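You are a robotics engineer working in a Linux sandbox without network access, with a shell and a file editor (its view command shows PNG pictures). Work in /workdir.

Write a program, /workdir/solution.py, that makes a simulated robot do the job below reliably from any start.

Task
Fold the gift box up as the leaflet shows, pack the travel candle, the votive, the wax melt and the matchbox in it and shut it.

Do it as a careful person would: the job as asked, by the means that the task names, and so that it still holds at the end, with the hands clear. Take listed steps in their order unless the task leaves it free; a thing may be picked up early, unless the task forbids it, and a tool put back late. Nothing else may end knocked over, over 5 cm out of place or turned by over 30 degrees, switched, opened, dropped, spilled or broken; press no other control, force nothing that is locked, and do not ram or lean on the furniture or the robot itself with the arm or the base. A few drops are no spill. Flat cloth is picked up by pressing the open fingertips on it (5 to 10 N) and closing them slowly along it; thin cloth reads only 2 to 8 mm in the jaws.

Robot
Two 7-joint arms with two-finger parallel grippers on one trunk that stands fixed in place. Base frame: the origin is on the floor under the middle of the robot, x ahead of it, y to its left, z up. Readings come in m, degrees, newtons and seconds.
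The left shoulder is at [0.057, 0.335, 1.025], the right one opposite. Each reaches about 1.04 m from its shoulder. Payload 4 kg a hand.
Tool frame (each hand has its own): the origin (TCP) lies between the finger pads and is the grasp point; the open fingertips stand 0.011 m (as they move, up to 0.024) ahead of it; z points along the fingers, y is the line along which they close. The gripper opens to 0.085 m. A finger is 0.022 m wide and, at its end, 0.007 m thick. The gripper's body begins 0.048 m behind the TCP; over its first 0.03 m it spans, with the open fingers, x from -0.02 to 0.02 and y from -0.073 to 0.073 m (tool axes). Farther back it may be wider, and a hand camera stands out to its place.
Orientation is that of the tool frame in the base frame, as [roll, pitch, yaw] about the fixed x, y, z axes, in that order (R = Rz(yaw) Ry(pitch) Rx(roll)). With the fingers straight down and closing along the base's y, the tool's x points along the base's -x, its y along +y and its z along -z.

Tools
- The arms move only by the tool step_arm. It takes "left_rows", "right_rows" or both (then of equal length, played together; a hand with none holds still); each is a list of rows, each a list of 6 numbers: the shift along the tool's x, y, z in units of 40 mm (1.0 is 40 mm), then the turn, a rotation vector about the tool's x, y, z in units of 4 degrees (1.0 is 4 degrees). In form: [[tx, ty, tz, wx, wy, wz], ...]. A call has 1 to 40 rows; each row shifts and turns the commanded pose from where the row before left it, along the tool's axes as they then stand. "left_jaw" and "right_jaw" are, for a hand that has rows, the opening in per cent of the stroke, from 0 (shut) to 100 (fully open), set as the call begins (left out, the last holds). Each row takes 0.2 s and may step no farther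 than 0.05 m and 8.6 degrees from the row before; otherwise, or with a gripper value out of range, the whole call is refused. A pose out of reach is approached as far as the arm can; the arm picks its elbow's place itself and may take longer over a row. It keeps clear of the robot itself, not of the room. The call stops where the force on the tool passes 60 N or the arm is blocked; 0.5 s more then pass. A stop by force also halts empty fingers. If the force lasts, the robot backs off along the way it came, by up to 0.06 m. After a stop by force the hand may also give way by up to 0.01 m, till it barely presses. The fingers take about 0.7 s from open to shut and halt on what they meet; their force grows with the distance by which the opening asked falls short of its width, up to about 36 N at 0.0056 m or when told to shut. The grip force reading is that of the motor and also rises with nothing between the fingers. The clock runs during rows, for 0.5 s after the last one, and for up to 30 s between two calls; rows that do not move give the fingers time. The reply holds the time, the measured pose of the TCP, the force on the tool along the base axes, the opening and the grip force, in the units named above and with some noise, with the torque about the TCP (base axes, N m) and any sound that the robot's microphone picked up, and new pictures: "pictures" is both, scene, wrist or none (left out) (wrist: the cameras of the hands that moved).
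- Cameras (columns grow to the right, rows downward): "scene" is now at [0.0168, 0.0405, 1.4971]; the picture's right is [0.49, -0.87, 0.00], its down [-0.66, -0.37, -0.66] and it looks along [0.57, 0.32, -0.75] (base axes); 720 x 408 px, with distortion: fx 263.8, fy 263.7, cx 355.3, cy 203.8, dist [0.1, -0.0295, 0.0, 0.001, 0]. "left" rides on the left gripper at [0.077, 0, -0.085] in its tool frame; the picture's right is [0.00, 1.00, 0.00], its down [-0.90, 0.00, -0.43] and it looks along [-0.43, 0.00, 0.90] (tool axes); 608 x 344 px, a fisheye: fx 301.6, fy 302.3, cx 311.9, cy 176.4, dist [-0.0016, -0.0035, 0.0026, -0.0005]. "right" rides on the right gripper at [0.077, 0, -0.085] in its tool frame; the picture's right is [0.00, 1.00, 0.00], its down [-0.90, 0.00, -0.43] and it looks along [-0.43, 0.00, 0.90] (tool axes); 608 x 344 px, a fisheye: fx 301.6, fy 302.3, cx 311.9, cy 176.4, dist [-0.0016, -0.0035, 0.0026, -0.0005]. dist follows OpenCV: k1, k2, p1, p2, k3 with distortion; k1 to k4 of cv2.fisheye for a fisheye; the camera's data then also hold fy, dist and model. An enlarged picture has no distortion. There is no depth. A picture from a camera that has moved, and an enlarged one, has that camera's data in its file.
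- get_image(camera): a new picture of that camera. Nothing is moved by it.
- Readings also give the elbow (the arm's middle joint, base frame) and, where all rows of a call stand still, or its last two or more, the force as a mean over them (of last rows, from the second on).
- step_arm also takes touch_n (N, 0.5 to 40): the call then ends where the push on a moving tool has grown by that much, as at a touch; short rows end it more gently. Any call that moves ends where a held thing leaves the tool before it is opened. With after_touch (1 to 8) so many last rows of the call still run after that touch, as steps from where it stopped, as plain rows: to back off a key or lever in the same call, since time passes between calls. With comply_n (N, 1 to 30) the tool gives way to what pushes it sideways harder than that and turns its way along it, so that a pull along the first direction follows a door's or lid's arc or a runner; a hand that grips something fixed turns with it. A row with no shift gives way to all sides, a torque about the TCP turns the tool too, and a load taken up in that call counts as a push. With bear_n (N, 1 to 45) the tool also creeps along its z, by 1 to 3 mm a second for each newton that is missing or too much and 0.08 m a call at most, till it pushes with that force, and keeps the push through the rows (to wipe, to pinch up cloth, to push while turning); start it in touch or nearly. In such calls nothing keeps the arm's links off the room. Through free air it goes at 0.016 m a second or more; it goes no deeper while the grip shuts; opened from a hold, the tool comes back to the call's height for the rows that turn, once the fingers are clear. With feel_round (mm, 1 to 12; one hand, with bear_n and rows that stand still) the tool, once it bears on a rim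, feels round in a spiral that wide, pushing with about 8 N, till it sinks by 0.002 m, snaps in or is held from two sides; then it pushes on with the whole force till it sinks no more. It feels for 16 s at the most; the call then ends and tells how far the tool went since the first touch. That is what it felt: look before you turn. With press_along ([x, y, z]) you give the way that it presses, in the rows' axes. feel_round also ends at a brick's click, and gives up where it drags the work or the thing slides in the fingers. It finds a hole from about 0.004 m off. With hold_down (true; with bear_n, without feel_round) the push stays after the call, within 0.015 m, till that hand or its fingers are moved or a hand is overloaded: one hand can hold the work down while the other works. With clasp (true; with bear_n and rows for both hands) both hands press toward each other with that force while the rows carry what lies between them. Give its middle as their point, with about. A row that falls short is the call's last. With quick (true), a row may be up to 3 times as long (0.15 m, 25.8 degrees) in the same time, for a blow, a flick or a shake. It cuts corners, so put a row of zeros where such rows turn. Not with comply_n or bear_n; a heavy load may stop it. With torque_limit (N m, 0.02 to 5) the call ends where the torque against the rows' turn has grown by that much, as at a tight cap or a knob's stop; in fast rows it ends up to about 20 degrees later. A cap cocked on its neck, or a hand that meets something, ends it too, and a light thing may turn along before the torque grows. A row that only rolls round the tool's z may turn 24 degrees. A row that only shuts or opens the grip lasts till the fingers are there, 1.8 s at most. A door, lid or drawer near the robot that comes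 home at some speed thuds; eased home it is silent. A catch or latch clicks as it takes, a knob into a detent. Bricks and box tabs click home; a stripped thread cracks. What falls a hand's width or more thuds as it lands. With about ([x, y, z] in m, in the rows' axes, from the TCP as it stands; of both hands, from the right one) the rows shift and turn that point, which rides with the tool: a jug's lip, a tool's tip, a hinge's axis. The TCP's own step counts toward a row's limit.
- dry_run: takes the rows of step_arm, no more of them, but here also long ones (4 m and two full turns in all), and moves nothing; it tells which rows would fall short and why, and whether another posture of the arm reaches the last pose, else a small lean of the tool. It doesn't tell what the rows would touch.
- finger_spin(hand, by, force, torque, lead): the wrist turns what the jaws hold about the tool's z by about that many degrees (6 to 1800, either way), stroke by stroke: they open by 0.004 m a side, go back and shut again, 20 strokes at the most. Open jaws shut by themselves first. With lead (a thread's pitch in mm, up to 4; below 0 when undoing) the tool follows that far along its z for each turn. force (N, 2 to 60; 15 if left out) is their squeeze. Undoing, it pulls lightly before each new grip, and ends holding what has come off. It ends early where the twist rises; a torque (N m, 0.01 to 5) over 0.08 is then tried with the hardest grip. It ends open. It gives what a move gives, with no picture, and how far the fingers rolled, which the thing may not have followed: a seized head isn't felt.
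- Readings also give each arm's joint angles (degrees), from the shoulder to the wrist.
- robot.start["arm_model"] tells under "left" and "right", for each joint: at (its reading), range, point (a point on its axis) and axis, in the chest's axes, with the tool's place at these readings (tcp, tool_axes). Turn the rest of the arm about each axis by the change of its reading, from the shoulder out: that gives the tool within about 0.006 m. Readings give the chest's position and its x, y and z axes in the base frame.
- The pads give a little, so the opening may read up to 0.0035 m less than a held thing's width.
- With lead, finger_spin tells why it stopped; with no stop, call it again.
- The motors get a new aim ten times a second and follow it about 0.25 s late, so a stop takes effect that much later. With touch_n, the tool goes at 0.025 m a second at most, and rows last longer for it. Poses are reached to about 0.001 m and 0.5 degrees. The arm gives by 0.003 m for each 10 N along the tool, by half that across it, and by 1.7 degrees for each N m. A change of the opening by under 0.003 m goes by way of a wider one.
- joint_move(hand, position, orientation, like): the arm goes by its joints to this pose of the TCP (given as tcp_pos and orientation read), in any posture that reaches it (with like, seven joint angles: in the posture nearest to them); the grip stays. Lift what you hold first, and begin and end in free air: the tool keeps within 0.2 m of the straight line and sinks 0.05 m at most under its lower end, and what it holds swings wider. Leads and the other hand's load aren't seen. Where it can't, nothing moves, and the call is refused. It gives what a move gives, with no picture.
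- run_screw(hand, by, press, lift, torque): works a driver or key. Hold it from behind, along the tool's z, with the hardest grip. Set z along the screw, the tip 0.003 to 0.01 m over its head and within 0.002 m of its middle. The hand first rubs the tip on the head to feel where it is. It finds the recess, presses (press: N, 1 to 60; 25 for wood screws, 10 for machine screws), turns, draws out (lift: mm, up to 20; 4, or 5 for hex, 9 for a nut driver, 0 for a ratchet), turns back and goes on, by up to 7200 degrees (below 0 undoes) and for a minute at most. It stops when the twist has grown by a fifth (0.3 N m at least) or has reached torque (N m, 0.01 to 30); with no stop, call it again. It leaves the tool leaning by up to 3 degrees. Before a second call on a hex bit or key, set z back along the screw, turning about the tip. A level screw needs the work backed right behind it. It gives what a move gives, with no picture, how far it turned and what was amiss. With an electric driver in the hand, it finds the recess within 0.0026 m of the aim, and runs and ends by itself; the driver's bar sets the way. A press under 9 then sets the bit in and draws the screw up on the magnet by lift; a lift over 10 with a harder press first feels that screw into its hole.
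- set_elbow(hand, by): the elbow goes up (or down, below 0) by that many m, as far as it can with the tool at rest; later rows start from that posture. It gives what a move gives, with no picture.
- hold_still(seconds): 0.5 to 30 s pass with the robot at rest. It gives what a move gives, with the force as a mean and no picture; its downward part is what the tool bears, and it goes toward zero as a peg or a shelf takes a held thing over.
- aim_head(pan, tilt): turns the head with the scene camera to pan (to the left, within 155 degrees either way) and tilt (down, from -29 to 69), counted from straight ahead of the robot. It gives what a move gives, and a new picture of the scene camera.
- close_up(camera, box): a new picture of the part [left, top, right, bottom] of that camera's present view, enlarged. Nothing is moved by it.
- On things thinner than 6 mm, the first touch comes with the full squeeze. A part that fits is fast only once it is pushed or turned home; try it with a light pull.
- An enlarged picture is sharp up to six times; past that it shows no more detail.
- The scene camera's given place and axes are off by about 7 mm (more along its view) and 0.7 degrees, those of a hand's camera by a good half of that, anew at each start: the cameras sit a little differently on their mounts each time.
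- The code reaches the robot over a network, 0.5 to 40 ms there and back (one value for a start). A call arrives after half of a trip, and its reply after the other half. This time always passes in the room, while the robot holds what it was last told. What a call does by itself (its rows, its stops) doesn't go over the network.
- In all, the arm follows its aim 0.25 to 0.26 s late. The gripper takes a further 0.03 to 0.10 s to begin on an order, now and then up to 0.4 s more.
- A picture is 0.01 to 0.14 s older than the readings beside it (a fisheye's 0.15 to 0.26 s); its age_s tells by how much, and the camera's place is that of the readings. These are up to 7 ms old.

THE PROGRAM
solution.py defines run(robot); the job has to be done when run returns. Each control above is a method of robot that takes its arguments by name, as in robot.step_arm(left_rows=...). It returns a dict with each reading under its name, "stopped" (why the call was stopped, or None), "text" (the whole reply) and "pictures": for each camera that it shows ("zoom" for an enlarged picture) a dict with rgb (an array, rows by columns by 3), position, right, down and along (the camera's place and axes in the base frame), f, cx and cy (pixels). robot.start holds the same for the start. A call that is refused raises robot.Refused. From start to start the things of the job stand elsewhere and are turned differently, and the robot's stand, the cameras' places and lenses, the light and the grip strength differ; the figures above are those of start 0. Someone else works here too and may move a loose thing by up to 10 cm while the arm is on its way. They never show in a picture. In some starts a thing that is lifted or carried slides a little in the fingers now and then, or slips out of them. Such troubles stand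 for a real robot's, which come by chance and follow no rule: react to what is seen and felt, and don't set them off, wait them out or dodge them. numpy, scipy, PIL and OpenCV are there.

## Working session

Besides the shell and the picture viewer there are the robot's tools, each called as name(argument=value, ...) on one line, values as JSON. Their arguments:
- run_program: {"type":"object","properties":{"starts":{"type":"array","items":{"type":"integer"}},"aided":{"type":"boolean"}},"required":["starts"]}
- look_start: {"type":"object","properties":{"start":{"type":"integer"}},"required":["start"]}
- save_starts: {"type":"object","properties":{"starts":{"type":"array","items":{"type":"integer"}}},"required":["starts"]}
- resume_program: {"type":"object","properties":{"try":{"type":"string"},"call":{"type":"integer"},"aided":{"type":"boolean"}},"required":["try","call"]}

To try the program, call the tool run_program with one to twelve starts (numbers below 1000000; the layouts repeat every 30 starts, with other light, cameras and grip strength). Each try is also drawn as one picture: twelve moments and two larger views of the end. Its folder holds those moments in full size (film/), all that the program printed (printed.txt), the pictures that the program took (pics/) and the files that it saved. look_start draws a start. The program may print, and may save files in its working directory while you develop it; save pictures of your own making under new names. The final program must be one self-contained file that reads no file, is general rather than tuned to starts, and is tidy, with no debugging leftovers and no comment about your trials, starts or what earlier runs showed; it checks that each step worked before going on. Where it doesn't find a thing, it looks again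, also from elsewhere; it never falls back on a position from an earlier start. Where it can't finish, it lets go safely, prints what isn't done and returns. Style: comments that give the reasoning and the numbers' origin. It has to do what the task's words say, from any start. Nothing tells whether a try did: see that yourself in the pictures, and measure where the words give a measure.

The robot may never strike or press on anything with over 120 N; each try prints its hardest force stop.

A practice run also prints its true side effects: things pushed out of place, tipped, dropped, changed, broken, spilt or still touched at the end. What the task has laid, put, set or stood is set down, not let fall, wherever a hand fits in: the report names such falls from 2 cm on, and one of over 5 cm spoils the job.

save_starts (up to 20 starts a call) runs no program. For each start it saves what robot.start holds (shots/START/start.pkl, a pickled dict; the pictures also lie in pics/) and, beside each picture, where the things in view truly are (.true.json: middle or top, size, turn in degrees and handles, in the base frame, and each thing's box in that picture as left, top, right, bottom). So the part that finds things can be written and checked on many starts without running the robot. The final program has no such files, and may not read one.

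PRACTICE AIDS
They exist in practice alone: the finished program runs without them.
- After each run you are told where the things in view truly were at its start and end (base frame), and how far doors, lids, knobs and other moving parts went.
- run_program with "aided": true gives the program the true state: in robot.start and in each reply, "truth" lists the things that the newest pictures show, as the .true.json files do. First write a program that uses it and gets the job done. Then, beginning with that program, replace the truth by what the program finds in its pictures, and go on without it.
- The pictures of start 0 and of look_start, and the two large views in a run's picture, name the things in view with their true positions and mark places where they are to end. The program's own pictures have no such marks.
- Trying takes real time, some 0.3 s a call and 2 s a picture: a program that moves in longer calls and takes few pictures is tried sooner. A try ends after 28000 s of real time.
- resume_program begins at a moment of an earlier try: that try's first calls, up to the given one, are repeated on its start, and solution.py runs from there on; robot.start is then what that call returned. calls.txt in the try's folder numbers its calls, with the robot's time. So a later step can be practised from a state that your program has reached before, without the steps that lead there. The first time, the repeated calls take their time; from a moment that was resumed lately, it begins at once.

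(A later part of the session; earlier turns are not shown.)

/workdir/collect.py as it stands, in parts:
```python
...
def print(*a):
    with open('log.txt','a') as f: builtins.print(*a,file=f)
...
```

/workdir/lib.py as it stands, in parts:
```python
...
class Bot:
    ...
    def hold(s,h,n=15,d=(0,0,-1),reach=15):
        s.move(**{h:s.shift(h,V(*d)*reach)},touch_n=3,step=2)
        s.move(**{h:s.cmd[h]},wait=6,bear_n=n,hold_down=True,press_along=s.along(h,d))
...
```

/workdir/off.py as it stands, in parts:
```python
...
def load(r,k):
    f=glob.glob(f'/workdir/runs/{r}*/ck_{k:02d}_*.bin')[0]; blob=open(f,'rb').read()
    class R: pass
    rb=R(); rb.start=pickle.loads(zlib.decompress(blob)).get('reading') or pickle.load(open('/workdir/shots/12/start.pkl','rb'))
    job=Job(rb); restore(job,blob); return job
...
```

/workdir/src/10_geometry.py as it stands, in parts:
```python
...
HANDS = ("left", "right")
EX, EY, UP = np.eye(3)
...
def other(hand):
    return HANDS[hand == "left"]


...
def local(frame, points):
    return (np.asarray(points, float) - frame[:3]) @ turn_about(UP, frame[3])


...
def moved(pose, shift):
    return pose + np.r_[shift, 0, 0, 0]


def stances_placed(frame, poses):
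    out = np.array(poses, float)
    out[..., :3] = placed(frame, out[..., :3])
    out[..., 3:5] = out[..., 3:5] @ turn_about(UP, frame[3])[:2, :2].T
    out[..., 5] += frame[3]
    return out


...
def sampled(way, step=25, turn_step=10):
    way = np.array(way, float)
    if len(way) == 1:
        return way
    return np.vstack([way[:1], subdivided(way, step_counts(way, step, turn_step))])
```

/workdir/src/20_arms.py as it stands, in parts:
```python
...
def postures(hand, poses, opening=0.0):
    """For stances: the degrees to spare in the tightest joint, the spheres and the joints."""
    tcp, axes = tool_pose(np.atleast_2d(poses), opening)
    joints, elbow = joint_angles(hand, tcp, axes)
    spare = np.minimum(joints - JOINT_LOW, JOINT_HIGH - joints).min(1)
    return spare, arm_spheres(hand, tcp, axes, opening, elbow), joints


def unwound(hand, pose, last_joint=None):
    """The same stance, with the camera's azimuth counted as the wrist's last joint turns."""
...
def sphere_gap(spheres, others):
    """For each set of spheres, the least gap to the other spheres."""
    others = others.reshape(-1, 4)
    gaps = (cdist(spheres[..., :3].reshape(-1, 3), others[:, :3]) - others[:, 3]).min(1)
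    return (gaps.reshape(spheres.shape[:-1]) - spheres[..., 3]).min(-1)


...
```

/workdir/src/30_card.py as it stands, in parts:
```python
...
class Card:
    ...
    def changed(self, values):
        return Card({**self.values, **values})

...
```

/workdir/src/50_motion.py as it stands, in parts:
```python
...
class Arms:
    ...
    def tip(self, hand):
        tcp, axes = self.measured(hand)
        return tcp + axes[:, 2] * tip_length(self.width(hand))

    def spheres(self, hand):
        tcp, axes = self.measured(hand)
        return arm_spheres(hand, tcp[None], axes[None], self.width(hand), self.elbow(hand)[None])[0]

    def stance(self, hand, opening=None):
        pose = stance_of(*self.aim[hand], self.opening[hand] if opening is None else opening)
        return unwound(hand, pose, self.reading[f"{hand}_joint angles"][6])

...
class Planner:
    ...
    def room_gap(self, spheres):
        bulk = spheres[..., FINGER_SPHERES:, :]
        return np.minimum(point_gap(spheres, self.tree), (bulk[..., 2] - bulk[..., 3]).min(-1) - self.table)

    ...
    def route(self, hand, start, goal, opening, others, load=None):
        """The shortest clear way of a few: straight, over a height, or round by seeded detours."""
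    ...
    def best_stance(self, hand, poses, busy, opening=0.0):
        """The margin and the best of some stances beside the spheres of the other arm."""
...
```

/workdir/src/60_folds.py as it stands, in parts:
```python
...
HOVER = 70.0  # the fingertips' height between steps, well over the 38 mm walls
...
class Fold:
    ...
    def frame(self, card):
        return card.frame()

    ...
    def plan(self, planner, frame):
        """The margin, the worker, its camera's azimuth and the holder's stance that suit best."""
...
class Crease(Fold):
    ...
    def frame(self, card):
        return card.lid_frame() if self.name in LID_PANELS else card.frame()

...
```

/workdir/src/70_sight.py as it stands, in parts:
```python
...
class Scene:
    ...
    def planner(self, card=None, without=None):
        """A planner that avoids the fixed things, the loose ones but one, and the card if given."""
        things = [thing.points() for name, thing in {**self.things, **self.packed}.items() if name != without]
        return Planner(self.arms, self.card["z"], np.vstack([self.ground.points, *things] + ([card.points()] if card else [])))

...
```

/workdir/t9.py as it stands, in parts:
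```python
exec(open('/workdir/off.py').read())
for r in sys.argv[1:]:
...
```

run_program(starts=[60,62,66,61], aided=true)

```text
start 60: the program ran to its end; ended at 329 s after 166 calls; force stops 0; side effects: gift front is still touched; gift inner is still touched; picture: runs/048_start60/film.png
truly, at the start (base frame, m): gift box middle [0.604, 0.075, 0.741], turned -58.0 degrees; travel candle middle [0.481, 0.241, 0.753], turned 29.0 degrees; gift box inside top [0.606, 0.075, 0.743], turned -58.0 degrees; votive middle [0.729, -0.093, 0.754], turned 173.0 degrees; wax melt middle [0.65, 0.29, 0.749], turned 33.0 degrees; matchbox middle [0.821, 0.021, 0.748], turned 115.0 degrees; gift box right front ear middle [0.582, -0.044, 0.741], turned to 0.0 degrees (shut 90.0, open 0.0); gift box inner wall middle [0.5, 0.009, 0.741], turned to 0.0 degrees (shut 90.0, open 0.0); gift box wall top middle [0.517, 0.02, 0.741], turned to 0.0 degrees (shut 90.0, open 0.0); gift box front wall middle [0.535, 0.031, 0.741], turned to -0.0 degrees (shut 90.0, open 0.0); gift box left back ear middle [0.626, 0.193, 0.741], turned to 0.0 degrees (shut 90.0, open 0.0); gift box right side middle [0.651, -0.001, 0.741], turned to 0.0 degrees (shut 90.0, open 0.0); gift box left side middle [0.557, 0.15, 0.741], turned to 0.0 degrees (shut 90.0, open 0.0); leaflet middle [0.802, 0.427, 0.873], turned -47.0 degrees; gift box left lid wing middle [0.698, 0.227, 0.741], turned to 0.0 degrees (shut 90.0, open 0.0); gift box left front ear middle [0.488, 0.106, 0.741], turned to 0.0 degrees (shut 90.0, open 0.0)
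truly, at the end (base frame, m): gift box middle [0.548, 0.004, 0.828], turned 30.0 degrees; travel candle middle [0.5, 0.321, 0.753], turned 30.0 degrees; gift box inside top [0.547, 0.006, 0.828], turned 30.0 degrees; votive middle [0.729, -0.093, 0.754], turned 173.0 degrees; wax melt middle [0.65, 0.29, 0.749], turned 33.0 degrees; matchbox middle [0.821, 0.021, 0.748], turned 115.0 degrees; gift box wall top middle [0.571, -0.035, 0.886], turned to 46.3 degrees (shut 90.0, open 0.0); gift box inner wall middle [0.567, -0.028, 0.871], turned to 96.8 degrees (shut 90.0, open 0.0); gift box front wall middle [0.575, -0.042, 0.868], turned to 86.1 degrees (shut 90.0, open 0.0); gift box right front ear middle [0.618, -0.012, 0.868], turned to 88.8 degrees (shut 90.0, open 0.0); gift box left front ear middle [0.528, -0.065, 0.868], turned to 88.8 degrees (shut 90.0, open 0.0); gift box right back ear middle [0.56, 0.09, 0.821], turned to 77.3 degrees (shut 90.0, open 0.0); gift box left back ear middle [0.469, 0.035, 0.822], turned to 81.9 degrees (shut 90.0, open 0.0); gift box back wall middle [0.51, 0.07, 0.798], turned to 0.9 degrees (shut 90.0, open 0.0); gift box right side middle [0.608, 0.047, 0.844], turned to 84.6 degrees (shut 90.0, open 0.0); gift box left side middle [0.481, -0.027, 0.844], turned to 84.6 degrees (shut 90.0, open 0.0)
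truly, parts that move: gift box right front ear turns from 90 (shut) to 0 (open) degrees: 0 at the start, -20.9 to 157.4 on the way, 88.8 at the end; gift box inner wall turns from 90 (shut) to 0 (open) degrees: 0 at the start, 0 to 120.7 on the way, 96.8 at the end; gift box wall top turns from 90 (shut) to 0 (open) degrees: 0 at the start, 0 to 63.3 on the way, 46.3 at the end; gift box front wall turns from 90 (shut) to 0 (open) degrees: -0 at the start, -0.2 to 90.9 on the way, 86.1 at the end; gift box left back ear turns from 90 (shut) to 0 (open) degrees: 0 at the start, -29.4 to 162 on the way, 81.9 at the end; gift box right side turns from 90 (shut) to 0 (open) degrees: 0 at the start, 0 to 144 on the way, 84.6 at the end; gift box left side turns from 90 (shut) to 0 (open) degrees: 0 at the start, 0 to 147.3 on the way, 84.6 at the end; gift box left lid wing turns from 90 (shut) to 0 (open) degrees: 0 at the start, 0 to 0 on the way, 0 at the end

start 62: the program ran to its end; ended at 246 s after 134 calls; force stops 0; side effects: none; picture: runs/048_start62/film.png
truly, at the start (base frame, m): gift box middle [0.598, -0.002, 0.741], turned -43.0 degrees; travel candle middle [0.401, 0.251, 0.753], turned -48.0 degrees; gift box inside top [0.599, -0.001, 0.743], turned -43.0 degrees; votive middle [0.68, -0.153, 0.754], turned -150.0 degrees; wax melt middle [0.523, 0.163, 0.749], turned 76.0 degrees; matchbox middle [0.749, -0.27, 0.748], turned -72.0 degrees; gift box inner wall middle [0.514, -0.092, 0.741], turned to 0.0 degrees (shut 90.0, open 0.0); gift box wall top middle [0.528, -0.077, 0.741], turned to 0.0 degrees (shut 90.0, open 0.0); gift box right front ear middle [0.607, -0.123, 0.741], turned to 0.0 degrees (shut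 90.0, open 0.0); gift box front wall middle [0.542, -0.062, 0.741], turned to -0.0 degrees (shut 90.0, open 0.0); gift box left front ear middle [0.477, -0.001, 0.741], turned to 0.0 degrees (shut 90.0, open 0.0); gift box right side middle [0.663, -0.063, 0.741], turned to 0.0 degrees (shut 90.0, open 0.0); gift box left back ear middle [0.589, 0.117, 0.741], turned to 0.0 degrees (shut 90.0, open 0.0); gift box left side middle [0.533, 0.059, 0.741], turned to 0.0 degrees (shut 90.0, open 0.0); gift box left lid wing middle [0.65, 0.169, 0.741], turned to 0.0 degrees (shut 90.0, open 0.0); gift box back wall middle [0.654, 0.057, 0.741], turned to -0.0 degrees (shut 90.0, open 0.0)
truly, at the end (base frame, m): gift box middle [0.494, 0.1, 0.741], turned -150.0 degrees; travel candle middle [0.394, 0.273, 0.753], turned -47.0 degrees; gift box inside top [0.495, 0.098, 0.743], turned -150.0 degrees; votive middle [0.68, -0.153, 0.754], turned -150.0 degrees; wax melt middle [0.617, 0.244, 0.749], turned 76.0 degrees; matchbox middle [0.749, -0.27, 0.748], turned -72.0 degrees; gift box right side middle [0.429, 0.062, 0.759], turned to 76.4 degrees (shut 90.0, open 0.0); gift box right back ear middle [0.468, -0.009, 0.758], turned to -5.7 degrees (shut 90.0, open 0.0); gift box right front ear middle [0.386, 0.131, 0.758], turned to -5.8 degrees (shut 90.0, open 0.0); gift box back wall middle [0.535, 0.029, 0.742], turned to 0.1 degrees (shut 90.0, open 0.0); gift box front wall middle [0.453, 0.17, 0.742], turned to 0.2 degrees (shut 90.0, open 0.0); gift box left back ear middle [0.575, 0.072, 0.763], turned to 80.6 degrees (shut 90.0, open 0.0); gift box left front ear middle [0.51, 0.183, 0.763], turned to 81.0 degrees (shut 90.0, open 0.0); gift box wall top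 middle [0.443, 0.188, 0.742], turned to -0.0 degrees (shut 90.0, open 0.0); gift box left side middle [0.559, 0.138, 0.759], turned to 77.1 degrees (shut 90.0, open 0.0); gift box inner wall middle [0.432, 0.206, 0.742], turned to -0.0 degrees (shut 90.0, open 0.0)
truly, parts that move: gift box inner wall turns from 90 (shut) to 0 (open) degrees: 0 at the start, 0 to 0 on the way, -0 at the end; gift box wall top turns from 90 (shut) to 0 (open) degrees: 0 at the start, 0 to 0 on the way, -0 at the end; gift box right front ear turns from 90 (shut) to 0 (open) degrees: 0 at the start, -17.9 to 0 on the way, -5.8 at the end; gift box front wall turns from 90 (shut) to 0 (open) degrees: -0 at the start, -0 to 0.2 on the way, 0.2 at the end; gift box left front ear turns from 90 (shut) to 0 (open) degrees: 0 at the start, -29.2 to 160.8 on the way, 81 at the end; gift box right side turns from 90 (shut) to 0 (open) degrees: 0 at the start, 0 to 142.8 on the way, 76.4 at the end; gift box left back ear turns from 90 (shut) to 0 (open) degrees: 0 at the start, -29.1 to 159.2 on the way, 80.6 at the end; gift box left side turns from 90 (shut) to 0 (open) degrees: 0 at the start, 0 to 147.2 on the way, 77.1 at the end

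start 66: the program ran to its end; ended at 387 s after 194 calls; force stops 0; side effects: none; picture: runs/048_start66/film.png
truly, at the start (base frame, m): gift box middle [0.545, 0.231, 0.741], turned 154.0 degrees; travel candle middle [0.359, 0.25, 0.753], turned 127.0 degrees; gift box inside top [0.544, 0.229, 0.743], turned 154.0 degrees; votive middle [0.624, -0.061, 0.754], turned -67.0 degrees; wax melt middle [0.39, 0.173, 0.749], turned 44.0 degrees; matchbox middle [0.815, -0.077, 0.748], turned -156.0 degrees; gift box right front ear middle [0.502, 0.343, 0.741], turned to 0.0 degrees (shut 90.0, open 0.0); gift box wall top middle [0.591, 0.323, 0.741], turned to 0.0 degrees (shut 90.0, open 0.0); gift box inner wall middle [0.6, 0.341, 0.741], turned to 0.0 degrees (shut 90.0, open 0.0); gift box front wall middle [0.581, 0.304, 0.741], turned to -0.0 degrees (shut 90.0, open 0.0); gift box right side middle [0.465, 0.27, 0.741], turned to 0.0 degrees (shut 90.0, open 0.0); gift box right back ear middle [0.43, 0.197, 0.741], turned to 0.0 degrees (shut 90.0, open 0.0); gift box left front ear middle [0.661, 0.265, 0.741], turned to 0.0 degrees (shut 90.0, open 0.0); gift box back wall middle [0.509, 0.157, 0.741], turned to -0.0 degrees (shut 90.0, open 0.0); gift box left side middle [0.625, 0.191, 0.741], turned to 0.0 degrees (shut 90.0, open 0.0); leaflet middle [0.816, 0.386, 0.873], turned -50.0 degrees
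truly, at the end (base frame, m): gift box middle [0.545, 0.013, 0.742], turned 30.0 degrees; travel candle middle [0.337, 0.274, 0.753], turned 127.0 degrees; gift box inside top [0.544, 0.015, 0.743], turned 30.0 degrees; votive middle [0.663, -0.142, 0.754], turned -65.0 degrees; wax melt middle [0.487, 0.395, 0.749], turned 47.0 degrees; matchbox middle [0.815, -0.077, 0.748], turned -156.0 degrees; gift box inner wall middle [0.581, -0.051, 0.786], turned to 62.3 degrees (shut 90.0, open 0.0); gift box wall top middle [0.588, -0.062, 0.772], turned to 30.6 degrees (shut 90.0, open 0.0); gift box front wall middle [0.582, -0.052, 0.755], turned to 50.5 degrees (shut 90.0, open 0.0); gift box right front ear middle [0.624, -0.015, 0.763], turned to 82.0 degrees (shut 90.0, open 0.0); gift box right back ear middle [0.562, 0.097, 0.763], turned to 78.5 degrees (shut 90.0, open 0.0); gift box left front ear middle [0.529, -0.069, 0.763], turned to 82.4 degrees (shut 90.0, open 0.0); gift box left back ear middle [0.464, 0.042, 0.763], turned to 78.5 degrees (shut 90.0, open 0.0); gift box back wall middle [0.504, 0.084, 0.742], turned to 0.1 degrees (shut 90.0, open 0.0); gift box right side middle [0.61, 0.051, 0.759], turned to 77.3 degrees (shut 90.0, open 0.0); gift box left side middle [0.479, -0.024, 0.759], turned to 76.3 degrees (shut 90.0, open 0.0)
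truly, parts that move: gift box right front ear turns from 90 (shut) to 0 (open) degrees: 0 at the start, -27.4 to 157.2 on the way, 82 at the end; gift box wall top turns from 90 (shut) to 0 (open) degrees: 0 at the start, 0 to 63.6 on the way, 30.6 at the end; gift box inner wall turns from 90 (shut) to 0 (open) degrees: 0 at the start, 0 to 113.9 on the way, 62.3 at the end; gift box front wall turns from 90 (shut) to 0 (open) degrees: -0 at the start, -0 to 90.5 on the way, 50.5 at the end; gift box right side turns from 90 (shut) to 0 (open) degrees: 0 at the start, 0 to 146.2 on the way, 77.3 at the end; gift box right back ear turns from 90 (shut) to 0 (open) degrees: 0 at the start, -27.4 to 155.9 on the way, 78.5 at the end; gift box left front ear turns from 90 (shut) to 0 (open) degrees: 0 at the start, -15.9 to 156.7 on the way, 82.4 at the end; gift box back wall turns from 90 (shut) to 0 (open) degrees: -0 at the start, -0 to 0.3 on the way, 0.1 at the end

start 61: the program ran to its end; ended at 320 s after 180 calls; force stops 0; side effects: none; picture: runs/048_start61/film.png
truly, at the start (base frame, m): gift box middle [0.456, -0.012, 0.741], turned -96.0 degrees; travel candle middle [0.413, 0.299, 0.753], turned 32.0 degrees; gift box inside top [0.457, -0.013, 0.743], turned -96.0 degrees; votive middle [0.376, -0.165, 0.754], turned -50.0 degrees; wax melt middle [0.503, 0.171, 0.749], turned 31.0 degrees; matchbox middle [0.425, -0.25, 0.748], turned -29.0 degrees; gift box right back ear middle [0.526, -0.11, 0.741], turned to 0.0 degrees (shut 90.0, open 0.0); gift box left side middle [0.466, 0.076, 0.741], turned to 0.0 degrees (shut 90.0, open 0.0); gift box right side middle [0.446, -0.101, 0.741], turned to 0.0 degrees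 (shut 90.0, open 0.0); gift box left front ear middle [0.384, 0.085, 0.741], turned to 0.0 degrees (shut 90.0, open 0.0); gift box left back ear middle [0.546, 0.067, 0.741], turned to 0.0 degrees (shut 90.0, open 0.0); gift box right lid wing middle [0.606, -0.109, 0.741], turned to 0.0 degrees (shut 90.0, open 0.0); heart note shelf middle [0.528, -0.393, 0.748], turned 0.0 degrees; gift box right front ear middle [0.364, -0.091, 0.741], turned to 0.0 degrees (shut 90.0, open 0.0); gift box back wall middle [0.537, -0.021, 0.741], turned to -0.0 degrees (shut 90.0, open 0.0); gift box left lid wing middle [0.624, 0.049, 0.741], turned to 0.0 degrees (shut 90.0, open 0.0)
truly, at the end (base frame, m): gift box middle [0.478, 0.052, 0.742], turned -165.0 degrees; travel candle middle [0.413, 0.299, 0.753], turned 32.0 degrees; gift box inside top [0.479, 0.051, 0.743], turned -165.0 degrees; votive middle [0.365, -0.176, 0.754], turned -50.0 degrees; wax melt middle [0.564, 0.232, 0.749], turned 31.0 degrees; matchbox middle [0.425, -0.25, 0.748], turned -29.0 degrees; gift box inner wall middle [0.459, 0.122, 0.785], turned to 65.7 degrees (shut 90.0, open 0.0); gift box wall top middle [0.455, 0.136, 0.772], turned to 30.4 degrees (shut 90.0, open 0.0); gift box front wall middle [0.458, 0.125, 0.755], turned to 51.3 degrees (shut 90.0, open 0.0); gift box left front ear middle [0.514, 0.129, 0.763], turned to 79.6 degrees (shut 90.0, open 0.0); gift box right front ear middle [0.409, 0.1, 0.763], turned to 81.5 degrees (shut 90.0, open 0.0); gift box right back ear middle [0.442, -0.024, 0.762], turned to 80.1 degrees (shut 90.0, open 0.0); gift box left back ear middle [0.548, 0.006, 0.762], turned to 84.2 degrees (shut 90.0, open 0.0); gift box back wall middle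 [0.5, -0.027, 0.742], turned to 0.2 degrees (shut 90.0, open 0.0); gift box right side middle [0.406, 0.032, 0.759], turned to 78.5 degrees (shut 90.0, open 0.0); gift box left side middle [0.551, 0.072, 0.759], turned to 78.3 degrees (shut 90.0, open 0.0)
truly, parts that move: gift box right back ear turns from 90 (shut) to 0 (open) degrees: 0 at the start, -38.2 to 157.6 on the way, 80.1 at the end; gift box left side turns from 90 (shut) to 0 (open) degrees: 0 at the start, 0 to 149 on the way, 78.3 at the end; gift box right side turns from 90 (shut) to 0 (open) degrees: 0 at the start, 0 to 149.5 on the way, 78.5 at the end; gift box left front ear turns from 90 (shut) to 0 (open) degrees: 0 at the start, -36.4 to 157.7 on the way, 79.6 at the end; gift box left back ear turns from 90 (shut) to 0 (open) degrees: 0 at the start, -36.3 to 160.1 on the way, 84.2 at the end; gift box right lid wing turns from 90 (shut) to 0 (open) degrees: 0 at the start, 0 to 0 on the way, -0 at the end; gift box right front ear turns from 90 (shut) to 0 (open) degrees: 0 at the start, -38.2 to 161 on the way, 81.5 at the end; gift box back wall turns from 90 (shut) to 0 (open) degrees: -0 at the start, -0 to 6.6 on the way, 0.2 at the end
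```

```bash
cd /workdir; for s in 60 62 66 61; do ./L $s | grep -v "look1\|elbow"; done
```

```text
/workdir/runs/048_start60
[0 0s] STEP 0 find_things fold up the right side
[4 10s] survey 0.7s at [614.5 67.6 749.6 301.3] err [-11.8 -5.2 -9.6] 0.7 TC[-12 6.8] matchbox[-9.2 10.3] votive[-9 7.8] WM[-13.7 9.5]
[18 44s] calib None 2.1s at [602.5 75.8 739.6 302] err [1.5 0.8 0.4] -0.0
[21 49s] survey 0.8s at [603.8 77.1 739.6 302] err [1.9 -0.9 0.4] 0.0 TC[-1.3 -1.8] matchbox[3.9 -1.6] votive[2.3 -2.9] WM[-1.7 -0.6]
[21 49s] STEP 1 prepare fold up the right side
[32 75s] calib None 1.7s at [604.4 73.4 739.6 302.1] err [-1.6 0.5 0.4] -0.1
[32 75s] STEP 2 fold_next fold up the right side
[36 81s] look3 0.80 0.5s at [604.5 72.9 739.6 301.9] err [-2 0.7 0.4] 0.1
[40 86s] hold 0.7s worker right cam 0.0 margin 16 holder [-21.9 23.9 7.4] [-5.7 27.6 92] [-3.6 1.1 21.1]
[53 108s] look3 0.91 0.6s at [601.6 76.1 739.6 301] err [-0.6 0.8 0.4] 0.0 RS=75 RFE=-8 RBE=-7
[53 108s] STEP 3 fold_next fold up the left side
[58 112s] look3 0.85 0.4s at [601.1 76.8 739.6 301.2] err [0.3 0.8 0.4] -0.2 RS=74/77 RFE=-7 RBE=-6
[62 118s] hold 0.7s worker left cam 180.0 margin 16 holder [24.4 22.3 7.5] [14.7 -24 -59.1] [-3.2 -2.2 19.7]
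[75 138s] look3 0.89 0.6s at [600.7 73.9 739.6 301.2] err [0 0.3 0.4] -0.2 LS=83/77 LFE=-12 LBE=-14/-11 RS=73/77 RFE=-8 RBE=-6
[75 138s] STEP 4 fold_next turn in the right ears
[80 149s] look3 0.95 0.4s at [600.6 74.2 739.6 301.2] err [0.4 0.3 0.4] -0.2 LS=83/77 LFE=-11 LBE=-14/-11 RS=72/77 RFE=-8 RBE=-6
[84 155s] hold 0.7s worker left cam -90 margin 16 holder [26 0.3 9.1] [19 -30.9 -58.8] [-2.9 -2.3 20.2]
[97 175s] look3 0.87 0.5s at [599.1 71.5 739.6 301.2] err [0.4 -0.4 0.4] -0.2 LS=81/78 LFE=79/82 LBE=82 RS=72/77 RFE=-8 RBE=-6
[97 175s] STEP 5 fold_next turn in the right ears
[97 175s] stageplan 35.9s goal [550 25 739.6 30] [12, 14, 14, 10, 16, 13, -100]
[104 214s] pick travel candle left ([479.8, 242.4, 739.6], [0.2, -0.4], [0, 0, -150] 48.3
[109 223s] set_down travel candle [500 320 739.6] high 0.0
[112 227s] look2 0.83 0.3s at [598.4 72.7 739.6 301.2] err [1.8 -0.4 0.4] -0.2 LS=78 LFE=79/82 LBE=82 RS=71/77 RFE=-8 RBE=-6
[121 241s] look2 0.94 0.2s at [543.7 24.4 739.6 29.5] err [0.1 1.8 0.4] 0.5 LS=77 LFE=79/82 LBE=82 RS=74/76 RFE=-8 RBE=-6
[125 249s] look3 0.95 0.3s at [544.5 24.8 739.6 29.7] err [-0.7 1.8 0.4] 0.3 LS=76 LFE=79/82 LBE=82 RS=74 RFE=-6 RBE=-7
[129 255s] hold 38.8s worker left cam -90 margin 12 holder [-20.6 -8.3 9.1] [-35.7 -6.1 209.6] [-3 -1.9 21.6]
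[142 275s] look3 0.95 0.4s at [542.4 23 739.6 29.5] err [-0.8 1.5 0.4] 0.5 LS=76 LFE=81 LBE=82 RS=75 RFE=83 RBE=76
[142 275s] STEP 6 fold_next fold the front wall over and lock it
[148 291s] look3 0.99 0.4s at [541.8 22.6 739.6 29.6] err [0 1.6 0.4] 0.4 LS=77 LFE=81 LBE=82 RS=77 RFE=83 RBE=76
[152 298s] hold 1.3s worker right cam (-90, 0 margin 14 holder [6.3 30.8 7.3] [-23 27.6 -0.3] [-3.1 2.9 21.9]
[163 322s] FAILED Failed('found no free way for the arms' travel:890 < press_home:1180 < work:1170 < fold_next:1856 < run:1976
/workdir/runs/048_start62
[0 0s] STEP 0 find_things fold up the right side
[4 11s] survey 0.7s at [599.8 1.1 737.4 317] err [0.8 -3.5 2.6] -0.0 TC[-3.7 0.1] matchbox[0.1 -6.7] votive[-0.9 -4.9] WM[-3.8 -0.9]
[19 42s] calib None 1.3s at [597.8 -0.7 739.7 317] err [1 -0.8 0.3] 0.0
[22 46s] survey 0.7s at [598.6 0.6 739.7 317.1] err [1.3 -2.3 0.3] -0.1 TC[-2.2 0.7] matchbox[0.9 -6.2] votive[0 -4.4] WM[-2.5 -0.5]
[22 46s] STEP 1 prepare fold up the right side
[33 72s] calib None 1.1s at [599.3 -3.1 739.7 316.9] err [-1.7 -0.1 0.3] 0.1
[33 72s] STEP 2 fold_next fold up the right side
[37 78s] look3 0.89 0.3s at [599.3 -3 739.7 316.8] err [-1.7 -0.2 0.3] 0.2
[41 83s] hold 0.7s worker right cam 0.0 margin 16 holder [-27.5 16.8 7.6] [6.3 27.4 76.9] [-3.2 2 21.3]
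[54 104s] look3 0.90 0.5s at [596.2 -1.8 739.7 315.7] err [-1.5 -0.3 0.3] 0.3 RS=76 RFE=-6 RBE=-6
[54 104s] STEP 3 fold_next fold up the left side
[58 109s] look3 0.86 0.4s at [596.1 -1.1 739.7 315.6] err [-0.8 -0.7 0.3] 0.4 RS=75 RFE=-6 RBE=-5
[62 115s] hold 1.2s worker left cam 0.0 margin 11 holder [28.3 -16.1 8.2] [-9.1 -34.9 -74.5] [-3 -1.5 21.1]
[75 135s] look3 0.86 0.6s at [597.4 -4.6 739.7 314.4] err [0 -0.5 0.3] -0.4 LS=72/77 LFE=-11 LBE=-12 RS=74 RFE=-6 RBE=-5
[75 135s] STEP 4 fold_next turn in the right ears
[79 140s] look3 0.94 0.4s at [597.1 -5 739.7 314.3] err [-0.1 -0.1 0.3] -0.3 LS=74/77 LFE=-8 LBE=-12 RS=74 RFE=-5 RBE=-4
[83 145s] hold 0.8s worker left cam -90 margin 12 holder [26.6 -0.6 9] [25.3 -25.7 -45.5] [-3 -1.4 20.9]
[96 165s] look3 0.91 0.6s at [594.3 -6.1 739.7 314] err [-0.3 -0.2 0.3] -0.0 LS=75 LFE=79/81 LBE=84/81 RS=74 RFE=-6 RBE=-4
[96 165s] STEP 5 fold_next turn in the right ears
[96 165s] stageplan 20.7s goal [500 100 739.7 210] [16, 14, 16, 16, 16, 16, 16]
[103 197s] pick travel candle left ([401.2, 252.6, 739.7], [-1.2, -2.6], [10.6, 10.6, -135] 47.8
[108 205s] set_down travel candle [395 275 739.7] high 0.0
[115 214s] pick wax melt left ([524.8, 165.8, 739.7], [-2.8, -2.8], [0, 0, -135] 45.8
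[120 222s] set_down wax melt [620 245 739.7] high 0.0
[123 229s] look2 0.96 0.2s at [595.2 -7.1 739.7 314.2] err [-1.6 -0.1 0.3] -0.2 LS=77 LFE=79 LBE=83/81 RS=76 RFE=-6 RBE=-5
[132 242s] look2 0.99 0.3s at [496.2 99.1 739.7 210.1] err [1.5 -1.9 0.3] -0.1 LS=78 LFE=79 LBE=83/81 RS=75 RFE=-5 RBE=-5
[132 242s] FAILED Failed('found no free way for the arms' travel:890 < take_hold:1838 < fold_next:1855 < run:1976
/workdir/runs/048_start66
[0 0s] STEP 0 find_things fold up the right side
[3 4s] survey 0.8s at [552.1 236.6 748.1 153.5] err [3.9 8.2 -8.1] 0.5 TC[-7.8 -4.8] matchbox[-4.9 -6.4] votive[-5.5 -6.7] WM[-8.1 -5.1]
[17 35s] calib None 1.9s at [543.9 230.2 739.7 153.7] err [-0.6 -1.2 0.3] 0.3
[20 39s] survey 0.8s at [544.5 231.4 739.7 153.6] err [-0.6 0.1 0.3] 0.4 TC[-1.6 0] matchbox[3.7 -1.7] votive[2.2 -1.3] WM[-1 -0.2]
[20 39s] STEP 1 prepare fold up the right side
[27 53s] pick wax melt left ([385.8, 172.9, 739.7], [3.2, 0.1], [14.5, -3.9, -15] 42.3
[32 62s] set_down wax melt [410 350 739.7] high 0.0
[45 92s] calib None 1.6s at [545.7 233 739.7 153.7] err [-0.2 2.1 0.3] 0.3
[45 92s] STEP 2 fold_next fold up the right side
[49 99s] look3 0.94 0.4s at [545.3 233.1 739.7 153.7] err [-0.6 2 0.3] 0.3
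[53 105s] hold 0.9s worker left cam -180.0 margin 11 holder [-25.1 12.7 8.5] [2.5 -36 -56.2] [-2.6 -2.5 19.4]
[66 126s] look3 0.93 0.5s at [544.7 229.1 739.7 153.8] err [-1.2 1.8 0.3] 0.2 RS=75 RFE=-11 RBE=-8
[66 126s] STEP 3 fold_next fold up the left side
[72 134s] look3 0.91 0.4s at [546 228.6 739.7 153.5] err [0.2 1.8 0.3] 0.5 RS=75 RFE=-10 RBE=-9
[76 140s] hold 0.7s worker left cam 180.0 margin 15 holder [20.7 20.7 4.5] [-27.1 -6.6 -56.6] [-2.5 -3.4 19.1]
[89 161s] look3 0.90 0.6s at [543.2 225.5 739.7 153.5] err [1.3 2.3 0.3] 0.5 LS=77 LFE=0/-4 LBE=-1 RS=75 RFE=-10 RBE=-10
[89 161s] STEP 4 fold_next turn in the right ears
[95 182s] look3 0.90 0.4s at [541.2 225.9 739.7 154.1] err [-0.6 1.8 0.3] -0.1 LS=76 LFE=0/-4 LBE=-1 RS=76 RFE=-10 RBE=-9
[99 187s] hold 1.5s worker left cam 90 margin 10 holder [22.2 -2.5 8.8] [-32.3 15.9 154] [-2.8 -2.7 19.5]
[112 208s] look3 0.99 0.6s at [539.1 221.9 739.7 154.3] err [-0.7 1.7 0.3] -0.3 LS=76 LFE=80 LBE=80 RS=76 RFE=-9 RBE=-7
[112 208s] STEP 5 fold_next turn in the right ears
[112 208s] stageplan 42.2s goal [550 25 739.7 30] [12, 14, 14, 10, 16, 13, -100]
[120 254s] pick travel candle right ([359.3, 252.5, 739.7], [1.7, -0.5], [0, 0, 150] 48.2
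[125 262s] set_down travel candle [335 275 739.7] high 0.0
[132 272s] pick votive right ([625.4, -60 , 739.7], [-0.4, 3], [0, 0, 150] 40.0
[137 281s] set_down votive [665 -145 739.7] high 0.0
[140 287s] look2 0.94 0.2s at [540.3 222.7 739.7 154] err [-0 3 0.3] -0.0 LS=78 LFE=80 LBE=80 RS=75 RFE=-9 RBE=-7
[149 302s] look2 0.83 0.3s at [545.1 24.7 739.7 29.6] err [-0.1 -1.9 0.3] 0.4 LS=73/76 LFE=80 LBE=80 RS=76 RFE=-8 RBE=-7
[153 310s] look3 0.94 0.4s at [545.9 24.4 739.7 29.8] err [-0.6 -1.3 0.3] 0.2 LS=73/76 LFE=80 LBE=80 RS=76 RFE=-8 RBE=-8
[157 316s] hold 47.3s worker left cam -90 margin 12 holder [-20 -4.5 8.7] [-35.5 -6.2 209.8] [-2.8 -2 21.6]
[170 336s] look3 0.91 0.5s at [543.5 22.6 739.7 29.7] err [-0.3 -1.6 0.3] 0.3 LS=74 LFE=81 LBE=82/79 RS=77 RFE=82 RBE=79
[170 336s] STEP 6 fold_next fold the front wall over and lock it
[176 351s] look3 0.93 0.4s at [544 22.2 739.7 29.7] err [-0.6 -1.1 0.3] 0.3 LS=72/76 LFE=80 LBE=82/79 RS=82/77 RFE=82 RBE=79
[180 356s] hold 1.6s worker right cam (-90, 0 margin 14 holder [6.6 30.7 7.2] [-22.9 27.7 -0.3] [-2.8 2.8 21.6]
[191 381s] FAILED Failed('found no free way for the arms' travel:890 < press_home:1180 < work:1170 < fold_next:1856 < run:1976
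/workdir/runs/048_start61
[0 0s] STEP 0 find_things fold up the right side
[4 10s] survey 0.8s at [447.6 -17.4 753 263.6] err [-6.3 7.7 -13] 0.4 TC[8 6.7] matchbox[6.2 5.1] votive[5.9 4.8] WM[7.6 6.6]
[20 50s] calib None 2.3s at [456.8 -11.5 739.8 263.6] err [0.6 -0.7 0.2] 0.4
[23 55s] survey 0.8s at [457.8 -10.8 739.8 263.7] err [1.3 -1.7 0.2] 0.3 TC[-2.8 -0.1] matchbox[-3.1 -1.4] votive[-3.9 -1.7] WM[-2.6 -0.2]
[23 55s] STEP 1 prepare fold up the right side
[35 81s] calib None 1.0s at [453.4 -12.1 739.8 263.9] err [-0.4 2.6 0.2] 0.1
[35 81s] STEP 2 fold_next fold up the right side
[39 90s] look3 0.94 0.4s at [454.1 -12.2 739.8 263.8] err [-0.4 1.9 0.2] 0.2
[43 95s] hold 1.4s worker right cam 0.0 margin 16 holder [-25.1 14.6 7.4] [25.6 11 23.6] [-2.3 2.3 21.6]
[56 116s] look3 0.93 0.6s at [453.9 -9.4 739.8 263] err [0.4 2.2 0.2] -0.0 RS=78 RFE=-18 RBE=-15
[56 116s] STEP 3 fold_next fold up the left side
[61 121s] look3 0.97 0.4s at [454.4 -8.1 739.8 263.2] err [1.7 1.8 0.2] -0.2 RS=77 RFE=-17 RBE=-15
[65 126s] hold 0.6s worker left cam 180.0 margin 16 holder [19.5 -24.2 7.5] [-3.5 -27.8 -96.8] [-1.2 -2.1 23.8]
[78 147s] look3 0.97 0.5s at [453.7 -10.3 739.8 262.9] err [1.5 1.5 0.2] 0.1 LS=78 LFE=-14 LBE=-12/-15 RS=76 RFE=-17 RBE=-15
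[78 147s] STEP 4 fold_next turn in the right ears
[85 157s] pick votive right ([376.1, -161.3, 739.8], [1.9, -0.7], [7.5, -13 , -60] 40.0
[90 166s] set_down votive [365 -175 739.8] high 0.0
[96 176s] look3 0.96 0.5s at [453 -11.3 739.8 263.1] err [0.5 2.1 0.2] -0.1 LS=76 LFE=-13 LBE=-12/-15 RS=77 RFE=-17 RBE=-16
[100 182s] hold 1.4s worker right cam -90 margin 16 holder [-23.2 -3.7 8.6] [4.2 35.8 83] [-1.8 2.1 23]
[113 201s] look3 0.95 0.6s at [452.8 -11.5 739.8 263.1] err [0.3 2.2 0.2] -0.1 LS=75/78 LFE=-13 LBE=-11/-15 RS=78 RFE=80 RBE=81
[113 201s] STEP 5 fold_next turn in the left ears
[117 210s] look3 0.97 0.4s at [453.9 -10.6 739.8 263] err [1.3 1.2 0.2] 0.0 LS=77 LFE=-13 LBE=-11/-15 RS=77 RFE=80 RBE=81
[121 216s] hold 0.8s worker left cam 90 margin 16 holder [23.5 -0.1 8.7] [-4.5 -35.7 -97.2] [-2.6 -2.8 22.6]
[134 237s] look3 0.98 0.5s at [453.3 -10.9 739.8 263] err [1 0.8 0.2] 0.0 LS=76 LFE=84/80 LBE=80/84 RS=77 RFE=81 RBE=81
[134 237s] STEP 6 fold_next fold the front wall over and lock it
[134 237s] stageplan 2.2s goal [475 50 739.8 195] [14, 16, 16, 16, 16, 16]
[141 249s] pick wax melt left ([500.2, 171.4, 739.8], [2.8, -2.4], [0, 0, 0] 46.0
[146 257s] set_down wax melt [560 230 739.8] high 0.0
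[149 262s] look2 0.98 0.2s at [452.8 -11.2 739.8 263] err [0.7 1.3 0.2] -0.0 LS=77 LFE=84/80 LBE=80/84 RS=78 RFE=82 RBE=81
[158 274s] look2 0.88 0.3s at [478.7 50.1 739.8 195.2] err [-1 1.4 0.2] -0.2 LS=73/78 LFE=83/80 LBE=80/84 RS=81/78 RFE=81 RBE=80
[162 281s] look3 0.94 0.3s at [478.1 50.7 739.8 195] err [-1.4 2.2 0.2] -0.0 LS=72/78 LFE=83/80 LBE=80/84 RS=83/78 RFE=81 RBE=80
[166 287s] hold 6.4s worker left cam (-90, -180 margin 14 holder [1.6 27.6 6.5] [12.2 -25.1 -104.9] [-2.2 -2.4 21.6]
[177 312s] FAILED Failed('found no free way for the arms' travel:890 < press_home:1180 < work:1170 < fold_next:1856 < run:1976
```

```bash
cd /workdir && cat > /tmp/a.py <<'E'
exec(open('/workdir/off.py').read())
def dbg(P,arms,h,g,op):
    g=unwound(h,g); s=arms.stance(h,op); oth=arms.spheres(other(h))
    poses=sampled([s,g]); spare,sph,j=postures(h,poses,op)
    print(h,s,g,'\nspare',spare,'\nroom',P.room_gap(sph),'\narm',sphere_gap(sph,oth)); print(P.route(h,s,g,op,oth))
job=load('048_start62',99); sc=job.scene; arms=job.arms; fold=job.folds[0]; print(fold.task)
planned=fold.frame(sc.card); m,hand,camera,hold=fold.plan(sc.planner(),planned); print(m,hand,camera,hold)
holder,over=other(hand),np.r_[hold[:2],planned[2]+HOVER,hold[3:]]
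P=sc.planner(sc.card)
for h in HANDS: print(h,arms.stance(h),arms.reading[h+'_joint angles'])
dbg(P,arms,holder,over,0); dbg(P,arms,hand,stances_placed(planned,fold.ways[camera][0]),0)
print('ends',sphere_gap(postures(holder,over)[1][0],postures(hand,stances_placed(planned,fold.ways[camera][0]))[1][0]))
for r in ('048_start60','048_start61'):
    job=load(r,99); sc=job.scene; arms=job.arms; fold=job.folds[0]; frame=sc.card.frame()
    w=min(HANDS,key=lambda h:arms.tip(h)[2]); pr=other(w); print(r,'worker',w,local(frame,arms.tip(w)),arms.stance(w)[3:]-(0,0,frame[3]),'presser',local(frame,arms.tip(pr)))
    m,pose=sc.planner().best_stance(pr,stances_placed(frame,fold.presses),arms.spheres(w)); print(m,local(frame,pose[:3]))
    dbg(sc.planner(sc.card.changed(fold.result)),arms,pr,moved(pose,UP*22),0)
E
python3 /tmp/a.py
```

```text
turn in the right ears
16.0 right -90 [516.2 110.7 749.1  31.1  18.1 390.1]
left [200.1 743.8 951.4  -0.3   0.3  -0. ] [-57.0, 21.8, 20.7, 94.5, -8.8, 65.5, 80.1]
right [435.1  61.6 873.3  -0.2  -0.2 -59.8] [53.6, 38.7, 13.2, 79.6, -9.3, 62.5, -98.8]
left [200.1 743.8 948.5  -0.3   0.3  -0. ] [516.2 110.7 809.7  31.1  18.1  30.1] 
spare [12.8 11.8 10.9 10.2  9.7  9.4  9.3  9.5  9.8 10.4 11.2 12.2 13.4 14.8 16.3 17.9 19.7 21.6 23.6 25.7 27.9 30.2 32.5 35.  34.7 32.8 30.6 28.3 25.8 23. ] 
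room [ 60.   47.5  26.9   2.5 -13.8 -18.4 -28.4 -29.9 -32.2 -27.8 -25.6 -32.  -29.9 -31.7 -34.1 -33.9 -21.  -17.4   4.5  29.   52.8  60.   60.   60.   60.   59.6  49.3  46.5  53.4  52.3] 
arm [371.4 367.2 363.3 359.6 356.2 353.  349.8 346.6 341.9 336.9 331.6 325.9 319.8 301.6 279.9 258.8 238.3 218.7 200.  182.6 163.8 143.9 125.4 108.8  94.9  84.4  75.3  63.4  56.5  55.5]
None
right [435.1  61.6 873.4  -0.2  -0.2 -59.8] [396.7  41.4 809.7   0.    0.  120.1] 
spare [31.  31.  30.9 30.9 30.9 30.9 30.9 30.9 30.9 30.9 31.  31.  31.1 31.1 31.2 31.2 31.3 31.4 31.5] 
room [60.  60.  60.  60.  60.  60.  60.  60.  60.  60.  60.  60.  59.8 56.9 54.2 51.7 49.4 47.3 45.5] 
arm [359.2 358.3 357.4 356.5 355.7 354.9 354.2 353.4 352.8 352.1 351.5 350.9 350.4 349.9 349.5 349.1 348.7 348.3 348. ]
[[435.1  61.6 873.4  -0.2  -0.2 -59.8]
 [396.7  41.4 809.7   0.    0.  120.1]]
ends 95.37358941677036
048_start60 worker right [  2.  -57.8  18.3] [-0.2 -0.5  0.5] presser [ 4.4 36.6 51.4]
16.0 [-45.8 -60.   45.4]
left [527.7  54.9 791.  -22.6  28.4  -0.2] [ 532.   -53.9  806.9  -36.5  -20.8 -150.3] 
spare [  5.6   0.9  -3.9  -8.5 -11.8 -10.3  -5.9  -1.    4.1   9.1  14.2  19.2  24.2  29.1  34.   38.9  43.8] 
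room [36.9 42.9 45.4 48.8 52.5 53.8 54.6 52.5 48.3 43.9 39.5 35.5 32.3 29.9 28.3 27.9 26.9] 
arm [ 35.6  30.2  14.    4.3 -11.8 -18.2 -12.5  -0.2  -3.9  -6.8 -13.5 -21.1 -18.6  -8.2   3.5  11.9  17.2]
None
048_start61 worker left [ -1.5 -52.9  20. ] [  -0.6    0.7 -180.2] presser [ 6.9 30.4 50.1]
16.0 [ 45.8 -60.   45.4]
right [ 479.6   20.6  789.9   12.8  -25.1 -105.1] [418.3  97.6 807.1 -40.5 -11.  195.2] 
spare [37.  34.4 31.7 29.1 26.4 23.8 21.1 18.5 15.8 13.1 10.5  7.8  5.2  2.6  0.1 -2.3 -4.5 -6.5 -7.8 -8.4 -7.9 -6.6 -4.7 -2.6 -0.2  2.2  4.7  7.1  9.6 12.1 14.6 17. ] 
room [41.  42.4 43.8 45.4 47.1 48.8 50.6 51.8 51.4 50.5 49.8 49.3 48.6 48.  46.7 44.5 42.4 40.3 38.3 36.5 34.9 33.4 31.9 30.6 29.6 28.7 28.1 27.8 27.5 27.4 27.6 28.1] 
arm [ 24.4  23.8  21.4  18.1  12.7   6.4   0.6  -6.8 -13.5 -16.3 -14.1 -12.1 -12.2 -12.7 -16.  -32.6 -48.5 -52.7 -40.5 -22.7  -6.7  -8.7 -16.2 -23.3 -26.  -22.7 -15.   -5.4   3.9  10.1  14.6  18.1]
None
```

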